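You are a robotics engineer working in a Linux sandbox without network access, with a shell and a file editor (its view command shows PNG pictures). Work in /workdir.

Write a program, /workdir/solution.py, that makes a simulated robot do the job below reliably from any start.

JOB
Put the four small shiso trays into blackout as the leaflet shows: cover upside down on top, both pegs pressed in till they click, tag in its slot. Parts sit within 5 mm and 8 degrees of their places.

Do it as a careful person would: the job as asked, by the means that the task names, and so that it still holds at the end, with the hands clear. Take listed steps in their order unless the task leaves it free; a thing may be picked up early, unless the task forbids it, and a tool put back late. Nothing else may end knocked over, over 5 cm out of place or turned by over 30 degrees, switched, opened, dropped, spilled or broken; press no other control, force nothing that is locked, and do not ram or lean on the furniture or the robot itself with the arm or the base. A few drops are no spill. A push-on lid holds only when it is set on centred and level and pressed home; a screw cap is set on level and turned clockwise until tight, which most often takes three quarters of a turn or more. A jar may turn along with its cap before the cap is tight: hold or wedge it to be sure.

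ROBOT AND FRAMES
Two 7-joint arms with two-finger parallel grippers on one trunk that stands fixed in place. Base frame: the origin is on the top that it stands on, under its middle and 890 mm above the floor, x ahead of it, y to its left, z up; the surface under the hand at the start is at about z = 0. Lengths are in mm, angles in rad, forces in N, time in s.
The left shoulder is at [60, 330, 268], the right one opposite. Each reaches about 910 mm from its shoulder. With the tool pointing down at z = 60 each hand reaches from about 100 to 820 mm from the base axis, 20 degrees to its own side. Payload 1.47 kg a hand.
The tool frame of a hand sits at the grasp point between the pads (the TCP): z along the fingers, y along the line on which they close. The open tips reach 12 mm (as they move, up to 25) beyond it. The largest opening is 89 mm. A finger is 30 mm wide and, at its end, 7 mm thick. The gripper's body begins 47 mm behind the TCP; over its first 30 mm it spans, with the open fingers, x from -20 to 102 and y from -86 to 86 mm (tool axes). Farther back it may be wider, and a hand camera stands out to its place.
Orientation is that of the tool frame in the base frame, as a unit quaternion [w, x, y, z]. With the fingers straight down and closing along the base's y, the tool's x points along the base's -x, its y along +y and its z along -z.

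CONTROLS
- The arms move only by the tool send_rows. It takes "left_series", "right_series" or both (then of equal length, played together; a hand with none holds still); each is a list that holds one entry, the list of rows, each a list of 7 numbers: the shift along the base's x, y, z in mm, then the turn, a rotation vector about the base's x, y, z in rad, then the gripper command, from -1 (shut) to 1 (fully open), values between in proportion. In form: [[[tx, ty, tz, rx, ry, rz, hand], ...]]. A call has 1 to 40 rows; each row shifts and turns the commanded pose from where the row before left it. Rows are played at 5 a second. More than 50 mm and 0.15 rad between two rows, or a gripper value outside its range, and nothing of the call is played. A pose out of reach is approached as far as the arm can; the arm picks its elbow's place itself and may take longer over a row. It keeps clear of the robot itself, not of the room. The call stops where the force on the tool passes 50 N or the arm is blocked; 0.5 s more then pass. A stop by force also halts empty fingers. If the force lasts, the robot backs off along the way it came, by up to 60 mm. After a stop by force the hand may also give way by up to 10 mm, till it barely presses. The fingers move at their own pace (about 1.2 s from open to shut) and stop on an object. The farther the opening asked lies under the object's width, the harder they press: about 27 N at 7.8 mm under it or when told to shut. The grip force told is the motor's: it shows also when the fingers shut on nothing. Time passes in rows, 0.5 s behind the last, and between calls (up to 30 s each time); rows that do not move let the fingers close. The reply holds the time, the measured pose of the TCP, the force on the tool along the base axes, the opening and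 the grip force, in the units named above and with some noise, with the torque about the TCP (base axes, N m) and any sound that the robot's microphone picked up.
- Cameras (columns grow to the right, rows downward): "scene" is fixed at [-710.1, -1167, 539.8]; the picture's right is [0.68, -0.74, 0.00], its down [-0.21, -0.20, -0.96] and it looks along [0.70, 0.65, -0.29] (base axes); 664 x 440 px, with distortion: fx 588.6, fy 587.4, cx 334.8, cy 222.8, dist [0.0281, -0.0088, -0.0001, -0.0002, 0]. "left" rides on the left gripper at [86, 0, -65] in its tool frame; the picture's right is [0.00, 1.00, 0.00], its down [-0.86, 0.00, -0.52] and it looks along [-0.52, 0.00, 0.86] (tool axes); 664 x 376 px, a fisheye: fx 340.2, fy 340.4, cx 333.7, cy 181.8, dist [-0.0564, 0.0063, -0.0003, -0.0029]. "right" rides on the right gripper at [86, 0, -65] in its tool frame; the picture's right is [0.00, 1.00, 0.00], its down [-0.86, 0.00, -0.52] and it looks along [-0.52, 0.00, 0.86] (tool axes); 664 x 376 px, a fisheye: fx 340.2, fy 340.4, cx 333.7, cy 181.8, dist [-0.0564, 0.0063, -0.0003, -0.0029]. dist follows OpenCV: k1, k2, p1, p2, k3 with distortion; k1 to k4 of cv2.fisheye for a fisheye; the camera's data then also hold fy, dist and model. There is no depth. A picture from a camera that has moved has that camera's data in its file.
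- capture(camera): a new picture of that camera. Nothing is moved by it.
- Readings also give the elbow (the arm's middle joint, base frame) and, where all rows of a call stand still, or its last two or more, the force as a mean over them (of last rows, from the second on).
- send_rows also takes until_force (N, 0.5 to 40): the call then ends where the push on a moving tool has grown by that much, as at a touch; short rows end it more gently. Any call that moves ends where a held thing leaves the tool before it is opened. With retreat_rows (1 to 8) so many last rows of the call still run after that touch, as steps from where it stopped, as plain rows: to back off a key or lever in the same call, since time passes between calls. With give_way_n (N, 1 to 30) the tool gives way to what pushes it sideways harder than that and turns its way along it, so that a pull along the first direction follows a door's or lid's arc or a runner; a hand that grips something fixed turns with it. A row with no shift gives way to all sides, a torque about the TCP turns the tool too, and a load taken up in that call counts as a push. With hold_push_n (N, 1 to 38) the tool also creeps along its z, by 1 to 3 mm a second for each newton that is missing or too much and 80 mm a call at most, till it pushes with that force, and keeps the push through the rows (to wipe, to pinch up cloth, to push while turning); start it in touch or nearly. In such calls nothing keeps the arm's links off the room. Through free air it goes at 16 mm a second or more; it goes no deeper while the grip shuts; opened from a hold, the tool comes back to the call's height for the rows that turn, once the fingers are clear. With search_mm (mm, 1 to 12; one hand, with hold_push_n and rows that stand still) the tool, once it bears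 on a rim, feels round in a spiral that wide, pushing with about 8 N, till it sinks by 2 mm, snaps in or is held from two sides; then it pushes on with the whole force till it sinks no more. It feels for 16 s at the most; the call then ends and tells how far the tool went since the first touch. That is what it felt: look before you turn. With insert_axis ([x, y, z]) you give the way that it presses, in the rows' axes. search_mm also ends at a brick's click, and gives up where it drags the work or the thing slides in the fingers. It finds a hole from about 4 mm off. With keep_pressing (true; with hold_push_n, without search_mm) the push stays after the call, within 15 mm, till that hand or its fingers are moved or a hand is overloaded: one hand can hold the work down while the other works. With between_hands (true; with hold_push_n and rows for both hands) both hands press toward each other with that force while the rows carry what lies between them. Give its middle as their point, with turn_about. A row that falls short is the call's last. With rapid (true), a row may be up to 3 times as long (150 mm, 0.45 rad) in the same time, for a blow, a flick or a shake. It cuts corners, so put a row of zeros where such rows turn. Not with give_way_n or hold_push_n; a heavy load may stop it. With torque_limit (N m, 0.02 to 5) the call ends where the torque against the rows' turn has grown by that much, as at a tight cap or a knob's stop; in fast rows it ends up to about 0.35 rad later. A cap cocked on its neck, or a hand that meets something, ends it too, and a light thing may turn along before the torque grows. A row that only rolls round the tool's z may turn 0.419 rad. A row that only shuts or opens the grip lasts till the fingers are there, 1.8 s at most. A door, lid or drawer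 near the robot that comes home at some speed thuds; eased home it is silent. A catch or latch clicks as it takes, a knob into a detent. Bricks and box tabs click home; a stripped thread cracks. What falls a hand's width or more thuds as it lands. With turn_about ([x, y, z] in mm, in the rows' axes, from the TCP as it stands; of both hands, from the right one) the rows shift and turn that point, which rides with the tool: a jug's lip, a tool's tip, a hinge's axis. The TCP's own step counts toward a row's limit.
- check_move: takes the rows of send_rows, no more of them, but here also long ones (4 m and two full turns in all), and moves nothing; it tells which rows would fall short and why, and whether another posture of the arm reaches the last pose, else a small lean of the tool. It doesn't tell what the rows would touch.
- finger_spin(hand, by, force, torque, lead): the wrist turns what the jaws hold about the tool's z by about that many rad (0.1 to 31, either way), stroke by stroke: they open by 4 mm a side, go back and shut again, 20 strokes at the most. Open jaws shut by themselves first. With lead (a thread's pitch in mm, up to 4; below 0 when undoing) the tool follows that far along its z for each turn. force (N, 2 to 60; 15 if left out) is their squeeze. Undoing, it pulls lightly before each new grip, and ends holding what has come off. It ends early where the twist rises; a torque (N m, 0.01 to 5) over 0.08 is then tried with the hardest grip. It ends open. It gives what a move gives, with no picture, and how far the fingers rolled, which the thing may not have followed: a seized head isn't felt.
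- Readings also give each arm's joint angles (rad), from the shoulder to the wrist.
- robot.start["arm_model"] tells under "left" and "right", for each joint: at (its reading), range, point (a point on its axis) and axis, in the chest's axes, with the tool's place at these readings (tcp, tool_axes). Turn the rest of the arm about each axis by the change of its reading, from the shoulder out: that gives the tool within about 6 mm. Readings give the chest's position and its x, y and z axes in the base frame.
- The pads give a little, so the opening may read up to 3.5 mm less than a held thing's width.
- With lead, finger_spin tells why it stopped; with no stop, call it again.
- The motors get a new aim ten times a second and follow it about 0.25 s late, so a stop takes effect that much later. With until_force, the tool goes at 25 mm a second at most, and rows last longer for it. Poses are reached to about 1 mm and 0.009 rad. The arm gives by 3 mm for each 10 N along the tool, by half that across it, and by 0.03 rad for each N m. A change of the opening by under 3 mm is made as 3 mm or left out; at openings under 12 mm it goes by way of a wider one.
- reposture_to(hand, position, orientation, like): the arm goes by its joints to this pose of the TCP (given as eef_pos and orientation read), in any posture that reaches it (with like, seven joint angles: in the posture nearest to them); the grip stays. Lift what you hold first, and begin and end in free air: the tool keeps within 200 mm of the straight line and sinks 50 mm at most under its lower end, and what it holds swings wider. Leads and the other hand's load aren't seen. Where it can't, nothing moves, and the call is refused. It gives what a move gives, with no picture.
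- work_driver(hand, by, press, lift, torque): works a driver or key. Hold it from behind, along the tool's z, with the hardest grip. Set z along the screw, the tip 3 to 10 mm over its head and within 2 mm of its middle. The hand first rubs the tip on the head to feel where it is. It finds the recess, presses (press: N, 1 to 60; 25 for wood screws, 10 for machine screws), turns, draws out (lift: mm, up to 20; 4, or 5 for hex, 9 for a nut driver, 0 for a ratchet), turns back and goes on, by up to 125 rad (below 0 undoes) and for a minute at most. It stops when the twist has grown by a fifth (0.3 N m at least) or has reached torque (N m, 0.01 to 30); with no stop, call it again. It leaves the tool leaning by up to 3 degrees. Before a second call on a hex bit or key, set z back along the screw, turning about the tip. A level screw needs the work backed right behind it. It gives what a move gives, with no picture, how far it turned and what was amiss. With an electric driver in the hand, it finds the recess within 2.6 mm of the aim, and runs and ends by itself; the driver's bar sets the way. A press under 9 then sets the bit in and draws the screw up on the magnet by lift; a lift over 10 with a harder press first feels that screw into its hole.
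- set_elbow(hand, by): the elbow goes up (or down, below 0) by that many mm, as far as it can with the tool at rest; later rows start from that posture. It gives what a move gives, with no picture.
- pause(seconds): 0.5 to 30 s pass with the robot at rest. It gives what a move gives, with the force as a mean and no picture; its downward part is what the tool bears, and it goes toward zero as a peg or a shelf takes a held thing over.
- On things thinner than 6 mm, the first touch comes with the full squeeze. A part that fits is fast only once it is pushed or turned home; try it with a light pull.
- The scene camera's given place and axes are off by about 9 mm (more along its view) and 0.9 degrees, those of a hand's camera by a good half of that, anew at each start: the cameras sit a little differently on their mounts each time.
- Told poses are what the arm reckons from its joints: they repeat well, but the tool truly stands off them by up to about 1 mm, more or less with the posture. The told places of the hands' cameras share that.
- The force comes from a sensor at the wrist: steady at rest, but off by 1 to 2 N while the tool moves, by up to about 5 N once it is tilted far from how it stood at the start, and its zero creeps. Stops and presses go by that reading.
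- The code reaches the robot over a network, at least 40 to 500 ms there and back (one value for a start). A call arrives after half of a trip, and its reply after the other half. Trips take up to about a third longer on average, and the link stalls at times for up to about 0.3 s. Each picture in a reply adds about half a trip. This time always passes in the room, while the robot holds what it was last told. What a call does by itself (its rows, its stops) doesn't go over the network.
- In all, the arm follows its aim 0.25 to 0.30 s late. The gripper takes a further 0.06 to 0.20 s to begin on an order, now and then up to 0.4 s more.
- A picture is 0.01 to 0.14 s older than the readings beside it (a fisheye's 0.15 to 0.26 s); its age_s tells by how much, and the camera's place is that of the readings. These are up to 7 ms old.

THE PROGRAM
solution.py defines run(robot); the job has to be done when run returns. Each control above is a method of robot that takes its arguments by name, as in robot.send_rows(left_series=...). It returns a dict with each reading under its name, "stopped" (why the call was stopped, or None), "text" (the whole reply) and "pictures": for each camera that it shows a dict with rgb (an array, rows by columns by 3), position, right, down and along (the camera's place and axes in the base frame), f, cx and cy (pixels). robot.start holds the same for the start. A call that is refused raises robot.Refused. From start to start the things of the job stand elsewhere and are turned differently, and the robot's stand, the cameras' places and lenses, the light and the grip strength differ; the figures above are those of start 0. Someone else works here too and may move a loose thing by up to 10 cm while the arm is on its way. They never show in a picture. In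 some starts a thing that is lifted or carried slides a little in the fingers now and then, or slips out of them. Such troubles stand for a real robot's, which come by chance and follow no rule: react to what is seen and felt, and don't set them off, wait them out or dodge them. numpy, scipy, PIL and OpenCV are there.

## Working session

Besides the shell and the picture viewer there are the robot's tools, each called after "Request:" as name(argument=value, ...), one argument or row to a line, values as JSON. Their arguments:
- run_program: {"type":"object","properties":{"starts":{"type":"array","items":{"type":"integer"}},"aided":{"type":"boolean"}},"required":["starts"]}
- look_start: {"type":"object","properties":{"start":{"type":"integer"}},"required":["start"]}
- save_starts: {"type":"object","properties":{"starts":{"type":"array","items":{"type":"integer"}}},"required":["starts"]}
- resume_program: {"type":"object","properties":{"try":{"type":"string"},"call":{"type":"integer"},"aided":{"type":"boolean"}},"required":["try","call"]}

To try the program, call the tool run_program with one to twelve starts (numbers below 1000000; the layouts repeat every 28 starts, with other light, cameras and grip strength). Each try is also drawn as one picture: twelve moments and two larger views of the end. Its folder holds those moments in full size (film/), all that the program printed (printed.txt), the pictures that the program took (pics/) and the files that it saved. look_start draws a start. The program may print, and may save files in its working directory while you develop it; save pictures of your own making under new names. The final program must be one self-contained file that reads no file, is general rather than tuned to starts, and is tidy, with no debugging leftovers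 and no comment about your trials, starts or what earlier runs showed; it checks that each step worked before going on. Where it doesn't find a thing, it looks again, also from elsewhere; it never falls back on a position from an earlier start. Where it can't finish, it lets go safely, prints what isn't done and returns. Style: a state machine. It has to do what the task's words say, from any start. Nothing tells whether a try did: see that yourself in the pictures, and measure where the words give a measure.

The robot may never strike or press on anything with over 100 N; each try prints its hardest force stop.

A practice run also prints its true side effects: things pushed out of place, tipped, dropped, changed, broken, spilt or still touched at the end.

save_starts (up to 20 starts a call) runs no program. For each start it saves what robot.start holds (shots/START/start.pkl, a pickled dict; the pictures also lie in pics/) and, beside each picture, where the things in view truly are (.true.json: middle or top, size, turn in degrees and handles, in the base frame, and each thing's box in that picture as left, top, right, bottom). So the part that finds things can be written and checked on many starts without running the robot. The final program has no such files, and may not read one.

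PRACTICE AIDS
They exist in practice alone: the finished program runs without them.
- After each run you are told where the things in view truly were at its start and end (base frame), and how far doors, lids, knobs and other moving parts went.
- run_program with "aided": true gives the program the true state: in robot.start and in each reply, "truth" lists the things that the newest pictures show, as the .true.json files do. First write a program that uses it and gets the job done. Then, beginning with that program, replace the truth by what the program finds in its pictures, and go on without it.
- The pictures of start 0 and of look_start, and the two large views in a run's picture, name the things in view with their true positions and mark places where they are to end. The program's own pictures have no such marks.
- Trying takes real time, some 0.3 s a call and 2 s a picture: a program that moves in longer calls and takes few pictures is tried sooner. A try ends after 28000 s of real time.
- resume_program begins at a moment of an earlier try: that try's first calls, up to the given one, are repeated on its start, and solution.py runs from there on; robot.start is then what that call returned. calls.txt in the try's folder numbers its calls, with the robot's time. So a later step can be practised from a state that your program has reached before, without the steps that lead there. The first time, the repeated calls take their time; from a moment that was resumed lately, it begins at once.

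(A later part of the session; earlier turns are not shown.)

```bash
cd /workdir && cat src/g_job.py
```

```text
# ---------------------------------------------------------------- the job

MOST_TRIES, MOST_TROUBLES = 9, 30
DRAG_REACH, DRAG_DEPTH = 60.0, 5.0
ROUND_HOPS = [Z * 0] + [heading(angle * DEG) * r for r, step in ((2.3, 60), (4.4, 40)) for angle in range(0, 360, step)]
SLOT_HOPS = [vec(x, y, 0) for y in (0, 2, -2, 4, -4) for x in (0, 1.3, -1.3, 2.6, -2.6)]
ALL_ROUND, ASLANT = range(0, 360, 45), (50, 40, 25)
# Views of the left hand, mirrored for the right one: x, y, azimuth of the camera.
OVERVIEW = [(330, 580, 180), (350, 420, 90), (330, 180, 180), (350, 0, -90)]


class Job:
    """The state machine: each state does one step, checks it and returns the next state."""

    def __init__(self, robot):
        self.link, self.scene = Link(robot), Scene(unseen=level([0, 0, 0], 0))
        self.planner, self.eyes = Planner(self.link, self.scene), Eyes(self.link, self.scene)
        self.tries, self.views = collections.Counter(), []
        self.done = set()   # the steps that were checked and found done
        self.lost = set()   # things that are not where the scene has them
        self.set_in = {}    # the pegs that wait to be pressed, with the end of the tray at which each stands
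        self.part = None    # the part that is being worked on
        self.plan = None    # the plan within whose path a hand is
        self.pairs = []     # the ways to take a small part and set it down
        self.grasp = None   # the tool's pose in the frame of the held part
        self.trail = []     # poses and postures that lead back to where the held part was taken

    def run(self):
        state, troubles = self.raise_hands, 0
        while state:
            try:
                state = state()
            except Trouble as trouble:
                print(f"{state.__name__}: {trouble}")
                troubles += 1
                if isinstance(trouble, Slipped) and self.trail:
                    self.note_drop()
                if state == self.give_up:
                    return
                state = self.give_up if troubles > MOST_TROUBLES else self.choose if isinstance(trouble, Moved) else self.recover

    # ------------------------------------------------------------ states

    def raise_hands(self):
        for arm in self.planner.arms:
            arm.move(at_height(arm.pose, max(arm.pose[0][2], 360)))
        return self.survey

    def survey(self):
        """Looks over the whole top with both hands, from other sides too if need be, and finds the large things."""
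        for attempt in range(3):
            self.views += self.overview(attempt)
            missing = self.eyes.survey(self.views)
            if not missing:
                break
        if set(missing) & {"board", *PARTS}:
            print("Not found:", ", ".join(missing))
            return self.give_up
        del self.scene["unseen"]
        self.scene["tag"] = self.scene.holder()
        return self.calibrate

    def calibrate(self):
        """Each hand sees the same thing from near by and from several sides, which shows how its camera sits."""
        for arm in self.planner.arms:
            distances = {name: np.linalg.norm((self.scene[name][0] - arm.chain.base)[:2]) for name in ("tray", *SEATS, "cover")}
            name = min(distances, key=lambda name: abs(distances[name] - 350) - 150 * (name == "tray"))
            for azimuth in (0, 120, 240):
                self.views += self.shoot([arm], self.scene[name][0], 240, range(azimuth, azimuth + 80, 25), (12, 25, 0))
        self.eyes.calibrate(self.views)
        self.lost |= set(self.eyes.discover(PEGS, self.views))
        self.done.add("survey")
        return self.choose

    def choose(self):
        """The first step of the leaflet that is not done; before that, what is missed has to be found."""
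        steps = [("survey", self.calibrate if "tag" in self.scene else self.survey)] + [(colour, self.seat_pot) for colour in SEATS]
        steps += [("pots", self.check_pots), ("cover", self.lay_cover)]
        steps += [(name, self.press_peg) for name in self.set_in] + [(name, self.place_peg) for name in PEGS]
        steps += [("tag", self.place_tag), ("all", self.check_all)]
        steps = [(name, self.find_again) for name in PARTS if name in self.lost] + [step for step in steps if step[0] not in self.done]
        if not steps:
            return self.finish
        self.part, state = steps[0]
        self.tries[steps[0]] += 1
        return state if self.tries[steps[0]] <= MOST_TRIES else self.give_up

    def find_again(self):
        """Seeks a missed part from above its last place and from all round that, then all over the top."""
        name, eyes, views = self.part, self.eyes, []
        place, attempt = at_height(self.scene.get(name, self.scene.rack(1)), BOARD_TOP + 15)[0], self.tries[name, self.find_again]
        sides = [([attempt * 25 + k * 144 + a for a in (0, 20, -20)], (45, 30, 15)) for k in range(5)]
        for azimuths, slants in [(ALL_ROUND, (0, 13, 25)), *sides]:
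            views += self.shoot(self.planner.arms, place, 300, azimuths, slants)
            seen = eyes.search(name, views, place[:2], (260, 260))
            if merit(seen) > GOOD:
                break
        else:
            if merit(seen) < FAIR[kind(name)]:
                seen = eyes.search(name, views + self.overview(attempt))
        if eyes.accept(name, seen):
            self.lost.discard(name)
        return self.choose

    def seat_pot(self):
        colour = self.part
        if self.scene.seated(colour):
            return self.judge(True)
        plan = self.enter(self.planner.pot(colour))
        arm, path = plan.arm, self.take(plan)
        self.carry(path[2], step=25)
        self.carry(*path[3:5])
        target = self.aim(plan, 5, "tray")
        self.carry(shifted(target, Z * 13), step=20, within=0.5)
        arm.feel(shifted(target, -Z * 3), 3, step=2)
        self.scene[colour] = compose(arm.pose, inverse(self.grasp))
        self.release()
        self.look(arm, "tray", colour)
        return self.judge(self.scene.seated(colour))

    def check_pots(self):
        self.examine("tray", *SEATS)
        self.done -= {colour for colour in SEATS if colour in self.lost or not self.scene.seated(colour)}
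        return self.judge(self.done >= set(SEATS))

    def lay_cover(self):
        if self.scene.covered(DRAG_REACH):
            return self.judge(True)
        lay_downs = self.planner.lay_downs()
        plans = self.planner.cover(lay_downs)
        if not plans and stands(self.scene["cover"]):
            return self.shift_cover
        plan = self.enter(plans)
        arm, path = plan.arm, self.take(plan)
        self.carry(*path[2:RAISED + 1], step=20, angle=0.08)
        self.carry(*path[RAISED + 1:TRIPPED], step=25, angle=0.1)
        lift = Z * self.gauge_hang(arm, path[TRIPPED])
        self.carry(shifted(path[TRIPPED], lift))
        self.trail = []
        arm.move(*(shifted(pose, lift) for pose in path[TRIPPED + 1:-2]), between(path[-3], path[-2], 0.75), step=15, angle=0.06)
        arm.feel(shifted(path[-2], -Z * 3), 4, step=2)
        self.scene["cover"] = compose(arm.pose, inverse(ear_grasp(plan.choice.arguments[5] - 90 * DEG, plan.choice.arguments[0])))
        self.release()
        self.examine("cover")
        self.examine("cover", "tray", slants=ASLANT)
        self.examine("cover", "tray")
        return self.judge(self.scene.covered(DRAG_REACH))

    def shift_cover(self):
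        plan = self.enter(self.planner.cover_shift(self.planner.lay_downs()))
        arm, path = plan.arm, self.take(plan)
        self.carry(*path[2:5], step=20, angle=0.08)
        self.carry(shifted(path[5], Z * 15), step=15)
        arm.feel(shifted(path[5], -Z * 3), 4, step=2)
        self.scene["cover"] = compose(path[5], inverse(self.grasp))
        self.release()
        self.examine("cover")
        return self.choose

    def place_peg(self):
        scene, loose = self.scene, [name for name in PEGS if name not in self.done]
        holes, racks = ([(name, functools.partial(place, end)) for name in loose for end in (1, -1) if scene.peg_in(place(end)) in (None, name)]
                        for place in (scene.hole, scene.rack))
        return self.stand_up(holes, self.peg_to_tray, racks, self.peg_to_rack)

    def place_tag(self):
        if self.scene.tagged():
            return self.judge(True)
        return self.stand_up([("tag", self.scene.slot)], self.insert_tag, [("tag", self.scene.holder)], self.insert_tag)

    def stand_up(self, goals, to_goal, rests, to_rest):
        """Chooses how a small part gets to its goal: straight, or by way of another spot on the board or of the place in which it is kept.

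        Goals and rests are pairs (part, function that gives the pose); of standing parts, the one that is harder to place goes first."""
        scene, planner = self.scene, self.planner
        direct = [(name, pairs) for name, goal in goals if (pairs := planner.upright(name, goal))]
        direct.sort(key=lambda way: -cost_of(way[1][0]) if stands(scene[way[0]]) else cost_of(way[1][0]))
        if not direct or not stands(scene[direct[0][0]]) and cost_of(direct[0][1][0]) > EASY:
            for places, ways, state in ((goals, planner.shift, self.shift_part), (rests, planner.upright, to_rest), (rests, planner.shift, self.shift_part)):
                for self.part, place in places:
                    self.pairs = [] if self.part in PEGS and stands(scene[self.part]) else ways(self.part, place)
                    if self.pairs:
                        return state
        if not direct:
            raise Unreachable(f"no way to take {self.part}")
        self.part, self.pairs = direct[0]
        return to_goal

    def shift_part(self):
        place = self.fetch()
        self.carry(shifted(place.path[1], Z * 12), step=20)
        place.arm.feel(shifted(place.path[1], -Z * 4), 3, step=2)
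        self.scene[self.part] = compose(place.path[1], inverse(self.grasp))
        self.release()
        self.look(place.arm, self.part)
        return self.choose

    def peg_to_rack(self):
        place = self.fetch()
        self.seek(shifted(self.aim(place, 1, "board"), Z * (SHANK_LENGTH - PEG_PROUD)), SHANK_LENGTH - 2, ROUND_HOPS)
        self.release()
        self.look(place.arm, self.part)
        return self.choose

    def peg_to_tray(self):
        """Puts the peg's point into the cover's hole, draws that over the tray's hole and lets the peg in."""
        name, place = self.part, self.fetch()
        end = min((1, -1), key=lambda end: np.linalg.norm(self.scene.hole(end)[0] - place.path[1][0]))
        rim = shifted(self.aim(place, 1, "cover", "tray"), Z * (SHANK_LENGTH - EAR_THICK - PEG_PROUD))
        if not self.scene.covered(DRAG_REACH):
            self.done.discard("cover")
            raise Trouble("the cover is out of place")
        offset = self.scene.cover_hole(end) - self.scene.hole(end)[0]
        hop = self.seek(shifted(rim, offset + Z * EAR_THICK), DRAG_DEPTH, ROUND_HOPS)
        rim = shifted(rim, hop / 2)
        place.arm.move(shifted(rim, Z * (1.5 + max(0, offset[2]))), step=5)
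        self.seek(rim, 5.5, ROUND_HOPS)
        self.set_in[name] = end
        self.release()
        self.look(place.arm, "cover", "tray", name)
        return self.choose

    def press_peg(self):
        name, end = self.part, self.set_in.pop(self.part)
        if self.scene.peg_in(self.scene.hole(end)) != name or self.scene.misfit(end) > 7:
            return self.choose
        plan = self.enter(self.planner.press(name, end))
        arm, home = plan.arm, plan.path[1]
        arm.move(shifted(home, Z * 18), step=20, within=0.5)
        touched = arm.feel(shifted(home, -Z * 3), 3, step=1.5)
        proud = arm.pose[0][2] - home[0][2]
        if touched and (proud < 2.5 or proud < 11 and arm.press(30)):
            self.done.add(name)
            self.scene[name] = self.scene.hole(end)
        self.release()
        self.look(arm, "cover", "tray", name)
        return self.choose

    def insert_tag(self):
        """Lets the tag into the tray's slot, or into its holder on the way there."""
        place = self.fetch()
        arm, home = place.arm, self.aim(place, 1, "tray", "board")
        self.seek(shifted(home, Z * STEM_LENGTH), STEM_LENGTH + 1, [self.scene["tag"][1] @ hop for hop in SLOT_HOPS])
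        if arm.pose[0][2] > home[0][2] + 2:
            arm.feel(at_height(arm.pose, home[0][2] - 1), 8, step=1.5)
        self.scene["tag"] = self.scene.resting("tag", self.scene["tag"])
        self.release()
        self.look(arm, "tray", "tag")
        return self.judge(self.scene.tagged())

    def check_all(self):
        scene = self.scene
        self.examine("cover", "tray", *PEGS, slants=ASLANT)
        in_place = {scene.peg_in(scene.hole(1)), scene.peg_in(scene.hole(-1)), scene.tagged() and "tag"} - self.lost
        self.done -= {*PEGS, "tag"} - in_place
        return self.judge(scene.covered(5) and self.done >= {"tag", *PEGS})

    def recover(self):
        """Puts back what is held, draws the hand away and looks for the part again."""
        self.let_go()
        if "survey" in self.done and self.part not in self.lost:
            self.examine(self.part if self.part in self.scene else "tray")
        return self.choose

    def finish(self):
        for arm in self.planner.arms:
            self.park(arm)
        print("The blackout set is complete.")

    def give_up(self):
        print("Not done:", ", ".join(name for name in (*SEATS, "cover", *PEGS, "tag") if name not in self.done) or "the last check")
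        self.let_go()

    # ------------------------------------------------------------ moves that the states share

    def judge(self, worked):
        if worked and self.part not in self.lost:
            self.done.add(self.part)
        return self.choose

    def note_drop(self):
        """The part that left the fingers is to be sought under the hand."""
        pose = compose(self.plan.arm.pose, inverse(self.grasp))
        self.scene[self.part] = pose if kind(self.part) in SMALL else self.scene.resting(self.part, pose)
        self.lost.add(self.part)
        self.trail = []

    def park(self, arm):
        arm.reposture(PARKED, self.scene.obstacles())

    def enter(self, plans):
        """Parks the other arm and brings a hand to the beginning of the first plan that it can get to."""
        for plan in plans[:5]:
            arm = plan.arm
            try:
                if not self.trail:
                    self.plan = None
                    self.park(arm.other)
                    if abs(arm.asked - plan.opening) > 3:
                        arm.grip(plan.opening)
                arm.reposture(plan.entry, self.scene.obstacles(*([self.part] if self.trail else [])))
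                arm.move(plan.path[0])
            except Unreachable as reason:
                print(reason)
                continue
            self.plan = plan
            return plan
        raise Unreachable(f"no clear way for {self.part}")

    def shoot(self, arms, target, distance, azimuths, slants):
        """A list with a view of a point, or an empty one if no hand gets there."""
        plans = self.planner.view(arms, target, distance, azimuths, slants)
        return [self.eyes.picture(self.enter(plans).arm)] if plans else []

    def overview(self, attempt):
        """Views that cover the top, from other sides at each attempt."""
        return [view for arm, side in zip(self.planner.arms, (1, -1)) for x, y, azimuth in OVERVIEW
                for view in self.shoot([arm], vec(x, y * side, 0), 470, [azimuth * side + attempt * 70 + a for a in (0, 20, -20)], (0, 10))]

    def look(self, arm, *names):
        """Brings the scene up to date from where a hand is; tells whether all in view is about where it was."""
        before = dict(self.scene)
        missed = self.eyes.review(arm, names, self.part if self.trail else None)
        self.lost |= (missed & set(PARTS)) - ({"tray", *SEATS} if self.scene.covered(DRAG_REACH) else set())
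        self.scene.update({colour: self.scene.seat(colour) for colour in SEATS if colour in self.done and colour not in names})
        return not self.lost & set(names) and all(np.linalg.norm(self.scene[name][0] - before[name][0]) < 20 for name in before)

    def examine(self, *names, slants=(0, 13, 25)):
        """Looks at things from above the first of them."""
        self.look(self.enter(self.planner.view(self.planner.arms, self.scene[names[0]][0], 330, ALL_ROUND, slants)).arm, *names)

    def take(self, plan):
        """Looks at the part once more and grips it; returns the path as it then is."""
        arm = plan.arm
        if not self.look(arm, *["board"] * (self.part == "tag"), self.part):
            raise Moved("something is not where it was")
        path = plan.renewed()
        arm.move(path[0], shifted(path[1], Z * 25), within=0.5)
        blocked = arm.feel(path[1], 5, step=5) and arm.miss(path[1]) > 3
        if blocked or abs(arm.grip(0) - plan.opening + PLAY[kind(self.part)]) > 3.5 or arm.opening < 1.2:
            self.lost.add(self.part)
            raise Trouble(f"the fingers {'met something above' if blocked else 'missed'} {self.part}")
        self.grasp = compose(inverse(self.scene[self.part]), path[1])
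        arm.load = placed(LOADS[kind(self.part)], inverse(self.grasp))
        self.trail = [path[1]]
        return path

    def carry(self, *poses, **pace):
        self.plan.arm.move(*poses, **pace)
        self.trail += poses

    def fetch(self):
        """Takes a small part and brings it over its goal; returns the plan for setting it down."""
        pick = self.enter(list(dict.fromkeys(pick for pick, _ in self.pairs)))
        self.carry(self.take(pick)[2], step=15)
        self.trail.append(pick.arm.posture)
        place = self.enter([place for first, place in self.pairs if first is pick])
        self.trail.append(place.path[0])
        return place

    def watch(self, arm, *names):
        """Looks at how the held part lies in the hand, and at the named things."""
        self.scene[self.part] = compose(arm.pose, inverse(self.grasp))
        self.look(arm, *names)
        self.grasp = compose(inverse(self.scene[self.part]), arm.pose)

    def aim(self, plan, index, *names):
        """Looks at the held part and its goal; returns the pose of that index, corrected for how the part lies in the hand."""
        planned = self.grasp
        self.watch(plan.arm, *names)
        target = compose(compose(plan.choice()[index], inverse(planned)), self.grasp)
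        if apart(target, plan.path[index]) > 30 or self.lost & set(names):
            raise Trouble(f"{self.part} or its goal has moved")
        return target

    def seek(self, rim, depth, hops):
        """Lets the held part into a hole, `depth` below the pose in which its end is level with the rim.

        Where it bears on the rim it tries beside that; returns the hop that let it in."""
        arm = self.plan.arm
        if arm.pose[0][2] > rim[0][2] + 20:
            self.carry(shifted(rim, Z * 12), step=20)
            if arm.feel(shifted(rim, Z * 2), 3, step=3):
                rim = at_height(rim, arm.pose[0][2])
        for hop in hops:
            arm.move(shifted(rim, hop + Z * 1.5), within=0.6)
            if not arm.feel(shifted(rim, hop - Z * depth), 5, step=1.5) or arm.pose[0][2] < rim[0][2] - 2.5:
                self.scene[self.part] = compose(arm.pose, inverse(self.grasp))
                return hop
            arm.move(shifted(rim, hop + Z * 1.5))
        raise Trouble(f"{self.part} does not find its hole")

    def gauge_hang(self, arm, trip):
        """Touches the top with the hanging cover's lower ear; tells by how much the hand has to stay above its plan."""
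        if not arm.feel(shifted(trip, -Z * 52), 3, step=5):
            raise Trouble("the cover does not reach the top")
        gaps = arm.pose[0][2] - trip[0][2] + (self.scene["tray"][0][2] - TRIP_OVERLAP - vec(BOARD_TOP, 0)) - 1.2
        return float(np.clip(min(gaps, key=abs), -4, 4))

    def release(self):
        arm, self.trail = self.plan.arm, []
        arm.load = NO_LOAD
        arm.grip(self.plan.opening)
        arm.move(shifted(arm.pose, Z * READY), step=25)

    def let_go(self):
        """Takes a held part back the way it came, then opens the hand and lifts it."""
        if not self.plan:
            return
        arm = self.plan.arm
        while self.trail:
            station = self.trail.pop()
            if not self.trail:
                arm.feel(station, 4, step=5)
                self.scene[self.part] = compose(arm.pose, inverse(self.grasp))
            elif isinstance(station, np.ndarray):
                arm.reposture(station, self.scene.obstacles(self.part))
            else:
                arm.move(station, step=25, angle=0.1)
        self.release()
        self.plan = None


def run(robot):
    Job(robot).run()
```

```bash
cd /workdir && cat src/f_plans.py
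```

```text
# ---------------------------------------------------------------- planning the steps
# The choice of each option is a function that gives its path for the scene as last seen.

# By how much the fingers open wider than what they are to grip.
PLAY = {"pot": 26, "cover": 14.5, "peg": 8, "tag": 11}
POT_OPENING, EAR_OPENING = KNOB_WIDTH + PLAY["pot"], EAR_WIDTH + PLAY["cover"]
LOADS = {"pot": POT_SPHERES, "cover": COVER_SPHERES, "peg": PEG_SPHERES, "tag": TAG_SPHERES}
READY, CARRY_HEIGHT = 65.0, 100.0
# Pinched by an ear, the cover turns in the fingers under its weight; friction holds it between two angles.
DROOP, HANGING = 64 * DEG, 97 * DEG
# Pinched deep by upright fingers, it sags by this much and locks.
SAG = 20 * DEG
COVER_HANG, TRIP_OVERLAP = EAR_END + HOLE, 5.0
RAISED, TRIPPED = 6, 11
EASY = 3.3


def option(path_of, penalty, *arguments):
    def choice():
        return path_of(*arguments)
    choice.arguments = arguments
    return choice, choice(), penalty


def visit(tool):
    """Tool poses: ready, at work, withdrawn."""
    return [shifted(tool, Z * READY), tool, shifted(tool, Z * READY)]


def pick_and_place(start, goal, grasp, lift, detour=0.0):
    """Tool poses: ready, grasp, lifted, on the way, over the goal, at the goal, withdrawn."""
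    first, last = compose(start, grasp), compose(goal, grasp)
    up, over = (shifted(tool, Z * max(lift - part[0][2], 45)) for tool, part in ((first, start), (last, goal)))
    return [shifted(first, Z * READY), first, up, shifted(between(up, over, 0.5), X * detour), over, last, shifted(last, Z * READY)]


def raising(cover, tilt, lean):
    """Stations (cover, grasp angle) on which its +y ear is lifted round the other one till it hangs.

    The fingers start `tilt` off upright, leaning away from the cover, and end leaning by `lean` toward its open side."""
    up = cover[1][2, 2] > 0
    foot = cover[0] + cover[1] @ (vec(0, -158, -TRAY_DEPTH) if up else vec(0, -EAR_END, 0))
    chord = cover[0] + cover[1] @ PIVOT - foot
    out, slope = unit(chord * [1, 1, 0]), np.arcsin(unit(chord)[2])
    sense, droop = (1, DROOP) if up else (-1, np.pi - HANGING)
    stations = [(cover, sense * (90 * DEG - tilt))]
    for fraction, rise in ((0.35, 0), (0.7, 0), (1, 0), (1, 1)):
        angle = slope + (droop - slope) * fraction
        pivot = foot + (out * np.cos(angle) + Z * np.sin(angle)) * np.interp(fraction, [0, 1], [np.linalg.norm(chord), COVER_HANG + 12])
        pivot[2] = max(foot[2], BOARD_TOP) + COVER_HANG + 25 if rise else pivot[2]
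        stations.append((raised(pivot, -out * sense, angle if up else np.pi - angle), sense * (90 * DEG - tilt - angle)))
    return stations + [(raised(pivot, -out * sense, HANGING), hanging_grasp(lean))]


def hanging_grasp(lean):
    return lean + 90 * DEG - HANGING


def laying(tray, lean, end, tilt, skew):
    """Stations on which the hanging cover trips over the end of one ear of the tray and comes down toward `end`.

    With `skew` it comes down turned about that ear's hole."""
    facing = turn(Z * skew) @ tray[1][:, 1] * end
    trip, stations = tray[0] - tray[1][:, 1] * end * HOLE - facing * (EAR_END - HOLE), []
    for angle, back in zip(vec(83, 83, 68, 52, 36, 22, 10, abs(skew) / DEG / 8) * DEG, (22, 0, 0, 0, 0, 0, 0, 0)):
        length = COVER_HANG - np.interp(angle / DEG, [20, 60], [0, TRIP_OVERLAP])
        pivot = trip + (facing * np.cos(angle) + Z * np.sin(angle)) * length + (Z * np.cos(angle) - facing * np.sin(angle)) * EAR_THICK / 2
        grasp = np.interp(angle / DEG, [0, 83], [tilt - 90 * DEG, hanging_grasp(lean)])
        stations.append((raised(pivot - facing * back, facing, np.pi - angle), grasp))
    return stations


def swing_between(a, b, long_way):
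    swing = wrap(bearing(b[1][:, 2]) - bearing(a[1][:, 2]))
    return swing - 2 * np.pi * np.sign(swing) * long_way


def carrying(first, last, long_way, bends, height):
    """Stations between two hanging ones, with the cover's lower end at `height`.

    `bends` has two rows (x, y, turn) by which the way leaves the straight one."""
    (a, angle), (b, _) = first, last
    swing = swing_between(a, b, long_way)
    return [((vec(*(a[0] + (b[0] - a[0]) * f)[:2] + bend[:2], height + EAR_END), turn(Z * (swing * f + bend[2])) @ a[1]), angle)
            for f, bend in zip((0, 1 / 3, 2 / 3, 1), np.pad(bends, ((1, 1), (0, 0))))]


def ear_path(stations, sign):
    poses = [compose(pose, ear_grasp(angle, sign)) for pose, angle in stations]
    return [shifted(poses[0], Z * READY), *poses, shifted(poses[-1], Z * READY)]


def peg_pinches():
    """Sets of (grasp, penalty) by which a lying peg is moved as it lies, each with the width that it grips; the plainest first."""
    for tilt, angle in itertools.product(vec(0, 25, 45) * DEG, vec(0, 90, 20, -20, 75, 105, 40, -40) * DEG):
        offsets = (0, -6, 6, -11, 11) if tilt == 0 else (0, -3, 3)
        yield [(peg_pinch(angle + half, offset, tilt, sign), abs(offset) / 25 + abs(np.sin(2 * angle)))
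               for offset in offsets for sign in (1, -1) for half in ((0, np.pi) if tilt else (0,))], np.ptp(peg_outline(angle))


def tag_pinches(flat):
    """The same for the tag: by the plate's edges or by the stem if it lies flat, else by its faces."""
    if not flat:
        yield [(compose(level([0, 0, 0], half), standing_tag_grasp(tilt * DEG, sign)), 0)
               for tilt in (0, 20, 50, 75, 90) for half in (0, np.pi) for sign in (1, -1)], TAG_THICK
    for tilts in ((0,), (20, -20), (40, -40)) if flat else ():
        yield [(lying_tag_grasp(tilt * DEG, sign), 0) for tilt in tilts for sign in (1, -1)], TAG_WIDTH
        yield [(lying_tag_grasp(tilt * DEG, sign, np.interp(tilt, [-20, 0, 20], [8, 5, 17]), STEM_WIDTH), 0.5) for tilt in tilts for sign in (1, -1)], STEM_WIDTH


def room_for(spheres, obstacles):
    return min((box.distance(spheres[:, :3]) - spheres[:, 3]).min() for box in obstacles)


def cheapest(plans, count=6):
    return list(itertools.islice(plans, count))


def cost_of(pair):
    return pair[0].cost + pair[1].cost + 0.1 * np.abs(pair[0].exit - pair[1].entry).max()


class Planner:
    """Finds clear paths for each step, cheapest first."""

    def __init__(self, link, scene):
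        self.link, self.scene = link, scene
        self.arms = list(link.arms.values())

    def either_arm(self, options, obstacles, opening, guesses=8):
        return sorted((p for arm in self.arms for p in arm.plans(options, obstacles, opening, guesses=guesses)), key=lambda p: p.cost)

    def transfers(self, options, obstacles, opening, load_of):
        """The best ways to carry a part along paths from `pick_and_place`."""
        return cheapest(p for p in self.either_arm(options, obstacles, opening) if p.carries(load_of(p), 2, 4, obstacles))

    def view(self, arms, target, distance, azimuths, slants):
        """Ways to have a hand's camera look at a point, so far off the vertical; the azimuth is the side on which it rides."""
        def path(azimuth, slant):
            axes = turn(Z * azimuth) @ turn(Y * (slant - CAMERA_SLANT)) @ np.diag([1.0, -1.0, -1.0])
            return [(target - axes @ (CAMERA_PLACE + distance * CAMERA_AIM), axes)]

        options = [option(path, k / 2, azimuth * DEG, slant * DEG) for azimuth in azimuths for k, slant in enumerate(slants)]
        return sorted((p for arm in arms for p in arm.plans(options, self.scene.obstacles(), FULL_OPENING, guesses=16)), key=lambda p: p.cost)

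    def pot(self, colour):
        scene = self.scene

        def path(azimuth, tilt, sign, quarter, detour):
            grasp = compose(level([0, 0, 0], azimuth), knob_grasp(tilt, sign))
            return pick_and_place(scene[colour], spun(scene.seat(colour), quarter), grasp, CARRY_HEIGHT, detour)

        def load_of(plan):
            return placed(POT_SPHERES, compose(inverse(plan.path[1]), scene[colour]))

        twist = yaw_of(scene[colour]) - yaw_of(scene["tray"])
        quarters = [q for q in np.arange(4) * 90 * DEG if abs(wrap(q - twist)) < 130 * DEG]
        for tilts, detours in (([0], [0, -80]), ([0, 25 * DEG], [0, 110]), ([0, 25 * DEG, 40 * DEG], [-150, 0, 200])):
            options = [option(path, tilt + abs(detour) / 400 + 0.2 * abs(wrap(quarter - twist)), azimuth, tilt, sign, quarter, detour)
                       for azimuth in np.arange(0, 360, 30) * DEG for tilt in tilts for sign in ((1, -1) if tilt else (1,))
                       for quarter in quarters for detour in detours]
            plans = self.transfers(options, scene.obstacles(colour), POT_OPENING, load_of)
            if plans and (plans[0].cost < 1.6 or len(tilts) > 1):
                break
        return plans

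    def lay_downs(self):
        """Each (arm, sign, lean, end, tilt, skew) with which the hanging cover can be laid on the tray."""
        obstacles, found = self.scene.obstacles("ears", "cover"), []
        for skews in ([0], [-5 * DEG, 5 * DEG], [-10 * DEG, 10 * DEG]):
            for arm, sign, lean in itertools.product(self.arms, (1, -1), vec(-20, 5, 30) * DEG):
                options = [(way, ear_path(laying(self.scene["tray"], lean, *way), sign)[1:], 0)
                           for way in itertools.product((1, -1), (0, 25 * DEG), skews)]
                load = placed(COVER_SPHERES, inverse(ear_grasp(hanging_grasp(lean), sign)))
                ways = {p.choice for p in arm.plans(options, obstacles, EAR_OPENING, guesses=20) if p.carries(load, 0, 1, [])}
                found += [(arm, sign, lean, *way) for way in sorted(ways)]
            if found:
                break
        return found

    def raisings(self, covers, arm, sign, lean):
        """Plans to raise the cover from any of these poses; their choice is (index, half turn, tilt)."""
        tilts = vec(55, 65) * DEG if covers[0][1][2, 2] > 0 else vec(0, 25) * DEG
        options = [((k, half, tilt), ear_path(raising(spun(cover, half), tilt, lean), sign)[:-1], tilt - tilts[0])
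                   for k, cover in enumerate(covers) for half in (0, np.pi) for tilt in tilts]
        return arm.plans(options, self.scene.obstacles("ears", "cover"), EAR_OPENING, guesses=20 if len(covers) == 1 else 4)

    def cover(self, lay_downs, rounds=8):
        """Ways to raise the cover by an ear till it hangs, carry it over and lay it down the other way up."""
        scene, rng = self.scene, self.link.rng
        obstacles, hindrances = scene.obstacles("ears", "cover"), scene.obstacles("cover") + ROBOT_STAND

        def stations(lean, half, tilt, end, last_tilt, skew, long_way, bends, height):
            rise, fall = raising(spun(scene["cover"], half), tilt, lean), laying(scene["tray"], lean, end, last_tilt, skew)
            return rise + carrying(rise[-1], fall[0], long_way, bends, height) + fall

        def path(sign, *way):
            return ear_path(stations(*way), sign)

        def free(poses):
            swept = [placed(COVER_SPHERES, between(a, b, f)) for a, b in zip(poses, poses[1:]) for f in np.linspace(0, 1, 5)]
            return room_for(np.vstack(swept), hindrances) > 0

        def clear_of_arms(plan):
            sign, lean = plan.choice.arguments[:2]
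            return plan.carries(placed(COVER_SPHERES, inverse(ear_grasp(hanging_grasp(lean), sign))), RAISED, TRIPPED, [])

        ends = []
        for grip, falls in itertools.groupby(lay_downs, lambda way: way[:3]):
            rises = sorted({p.choice[1:] for p in self.raisings([scene["cover"]], *grip)})
            ends += [(*grip, *rise, *fall[3:]) for fall in falls for rise in rises]
        plans = []
        for attempt in range(rounds if ends else 0):
            bends = (rng.normal(0, 1, (2, 3)) * vec(70, 50, 0.4) + vec(30, 0, 0)) * (attempt % 4 > 0)
            options = {arm: [] for arm in self.arms}
            for (arm, sign, *way), long_way in itertools.product(ends, (False, True)):
                for height in (40, 100):
                    poses = [pose for pose, _ in stations(*way, long_way, bends, height)[RAISED - 1:TRIPPED]]
                    swing = abs(swing_between(poses[0], poses[-1], long_way))
                    if swing < 4.8 and free(poses[:-1]):
                        length = sum(np.linalg.norm(a[0] - b[0]) for a, b in zip(poses, poses[1:]))
                        options[arm].append(option(path, swing / 5 + length / 800 + (way[2] + way[4] - 1) * 1.2, sign, *way, long_way, bends, height))
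                        break
            for arm in self.arms:
                plans += cheapest(filter(clear_of_arms, arm.plans(options[arm], obstacles, EAR_OPENING)), 2)
            if plans and min(p.cost for p in plans) < 2.8 + 0.15 * attempt:
                break
        return sorted(plans, key=lambda p: p.cost)

    def free_spots(self, name, xs, yaws, room):
        """Poses on the board with room to spare for a lying peg, the open cover, or the tag as it rests now."""
        scene, part = self.scene, self.scene[name]
        axes = LYING if name in PEGS else np.eye(3) if name == "cover" else scene.resting(name, part)[1]
        spots = [scene.resting(name, compose(scene["board"], (vec(x, y, 0), turn(Z * yaw) @ axes)))
                 for x in xs for y in np.arange(-420, 421, 60) for yaw in yaws]
        others = scene.obstacles(name, "board") + [box.placed(scene["board"]) for box in BULK["board"] if box is not BOARD]
        return [spot for spot in spots if room_for(placed(LOADS[kind(name)], spot), others) > room
                and np.linalg.norm(spot[0] - part[0]) + 100 * np.linalg.norm(rotvec(spot[1] @ part[1].T)) > 25]

    def cover_shift(self, lay_downs):
        """Ways to carry the cover, open side up, to a place from which it can be laid on the tray."""
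        scene, now = self.scene, self.scene["cover"]
        spots = self.free_spots("cover", (-20, 30), np.arange(0, 180, 22.5) * DEG, 12)
        ease = {}
        for grip in {way[:3] for way in lay_downs} if spots else ():
            for p in self.raisings(spots, *grip):
                ease[p.choice[0]] = min(p.cost, ease.get(p.choice[0], np.inf))

        def path(k, half, goal_half, sign, lift):
            grasp = ear_grasp(90 * DEG, sign, 11, -3.5)
            return pick_and_place(spun(scene["cover"], half), spun(spots[k], goal_half), grasp, lift)

        def load_of(plan):
            held = inverse(ear_grasp(90 * DEG, plan.choice.arguments[3], 11, -3.5))
            sagging = compose(held, (PIVOT - turn(X * SAG) @ PIVOT, turn(X * SAG)))
            return np.vstack([placed(COVER_SPHERES, held), placed(COVER_SPHERES, sagging)])

        best = sorted(ease, key=lambda k: ease[k] + np.linalg.norm(spots[k][0] - now[0]) / 500)
        for k in best[:14]:
            options = [option(path, abs(wrap(yaw_of(now) + half - yaw_of(spots[k]) - goal_half)) / 3 + lift / 200, k, half, goal_half, sign, lift)
                       for half in (0, np.pi) for goal_half in (0, np.pi) for sign in (1, -1) for lift in (170, 235)]
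            plans = self.transfers(options, scene.obstacles("ears", "cover"), EAR_OPENING, load_of)
            if plans and Planner(self.link, Scene(scene, cover=spots[k])).cover(lay_downs, 4):
                return plans
        return []

    def fetch_and_set(self, name, goal, grasps, width, pick_turns=((0, 0),), place_turns=((0, 0),)):
        """Pairs of plans that take a small part and set it at `goal()`; the arm may change its posture in between.

        `grasps` are pairs (grasp, penalty); the turns are pairs (angle about the part's z, penalty)."""
        def fetch(k, angle):
            return visit(compose(spun(self.scene[name], angle), grasps[k][0]))

        def deliver(k, angle):
            return visit(compose(spun(goal(), angle), grasps[k][0]))

        obstacles, opening, pairs = self.scene.obstacles(name, "ears"), width + PLAY[kind(name)], []
        for arm in self.arms:
            options = [option(fetch, cost + grasps[k][1], k, angle) for k in range(len(grasps)) for angle, cost in pick_turns]
            picks = arm.plans(options, obstacles, opening)
            for k in {p.choice.arguments[0] for p in picks}:
                places = arm.plans([option(deliver, cost, k, angle) for angle, cost in place_turns], obstacles, opening)
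                pairs += itertools.product(cheapest((p for p in picks if p.choice.arguments[0] == k), 3), cheapest(places, 3))
        return sorted(pairs, key=cost_of)

    def upright(self, name, goal):
        """Ways to stand a peg or the tag in the hole where it has the pose `goal()` once it is home."""
        def grasps(grasp, tilts, penalty):
            return [(grasp(tilt * DEG, sign), tilt * penalty) for tilt in tilts for sign in (1, -1)]

        standing = stands(self.scene[name])
        if name == "tag":
            turns = [(0, 0), (np.pi, 0)]
            if lies(self.scene[name]):
                return self.fetch_and_set(name, goal, grasps(lying_tag_grasp, (32, 45, 56), 0), TAG_WIDTH, place_turns=turns)
            return self.fetch_and_set(name, goal, grasps(standing_tag_grasp, (0, 20, 35, 50, 62), 1 / 40), TAG_THICK, turns, turns)
        ways = grasps(standing_peg_grasp, (0, 22, 45), 1 / 30) if standing else grasps(lying_peg_grasp, (32, 45), 0)
        pick_turns = [(angle * DEG, 0) for angle in (range(0, 360, 30) if standing else [0])]
        place_turns = [(angle * DEG, abs(angle) / 80) for angle in range(-120, 121, 20)]
        return self.fetch_and_set(name, lambda: shifted(goal(), Z * PEG_PROUD), ways, HEAD_WIDTH, pick_turns, place_turns)

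    def shift(self, name, goal):
        """Ways to lay a peg or the tag at a place from which it can be stood at `goal()`."""
        spots = self.free_spots(name, (-50, 30), np.arange(0, 360, 90) * DEG, 70)
        spots.sort(key=lambda spot: np.linalg.norm(spot[0] - goal()[0]) + np.linalg.norm(spot[0] - self.scene[name][0]) / 2)
        onward = ((spot, Planner(self.link, Scene(self.scene, **{name: spot})).upright(name, goal)) for spot in spots[:32])
        for spot in cheapest((spot for spot, pairs in onward if pairs and cost_of(pairs[0]) < EASY - 0.3), 1):
            if name in PEGS and self.scene[name][1][2, 2] < -0.5:
                grasps = [(compose(ON_ITS_HEAD, standing_peg_grasp(45 * DEG, sign)), 0) for sign in (1, -1)]
                return self.fetch_and_set(name, lambda: shifted(spot, Z * 9), grasps, HEAD_WIDTH, [(k * 30 * DEG, 0) for k in range(12)])
            pairs = []
            for grasps, width in tag_pinches(lies(self.scene[name])) if name == "tag" else peg_pinches():
                pairs += self.fetch_and_set(name, lambda: spot, grasps, width)
                if pairs and min(map(cost_of, pairs)) < EASY:
                    break
            return sorted(pairs, key=cost_of)
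        return []

    def press(self, name, end):
        """Ways to press on the head of a peg that stands in its hole."""
        def path(azimuth, tilt, sign):
            return visit(compose(spun(self.scene.hole(end), azimuth), peg_press(tilt, sign)))

        options = [option(path, tilt / 15, azimuth * DEG, tilt * DEG, sign)
                   for azimuth in range(-120, 121, 30) for tilt in (0, 20, 40) for sign in (1, -1)]
        return cheapest(self.either_arm(options, self.scene.obstacles(name), 0))
```

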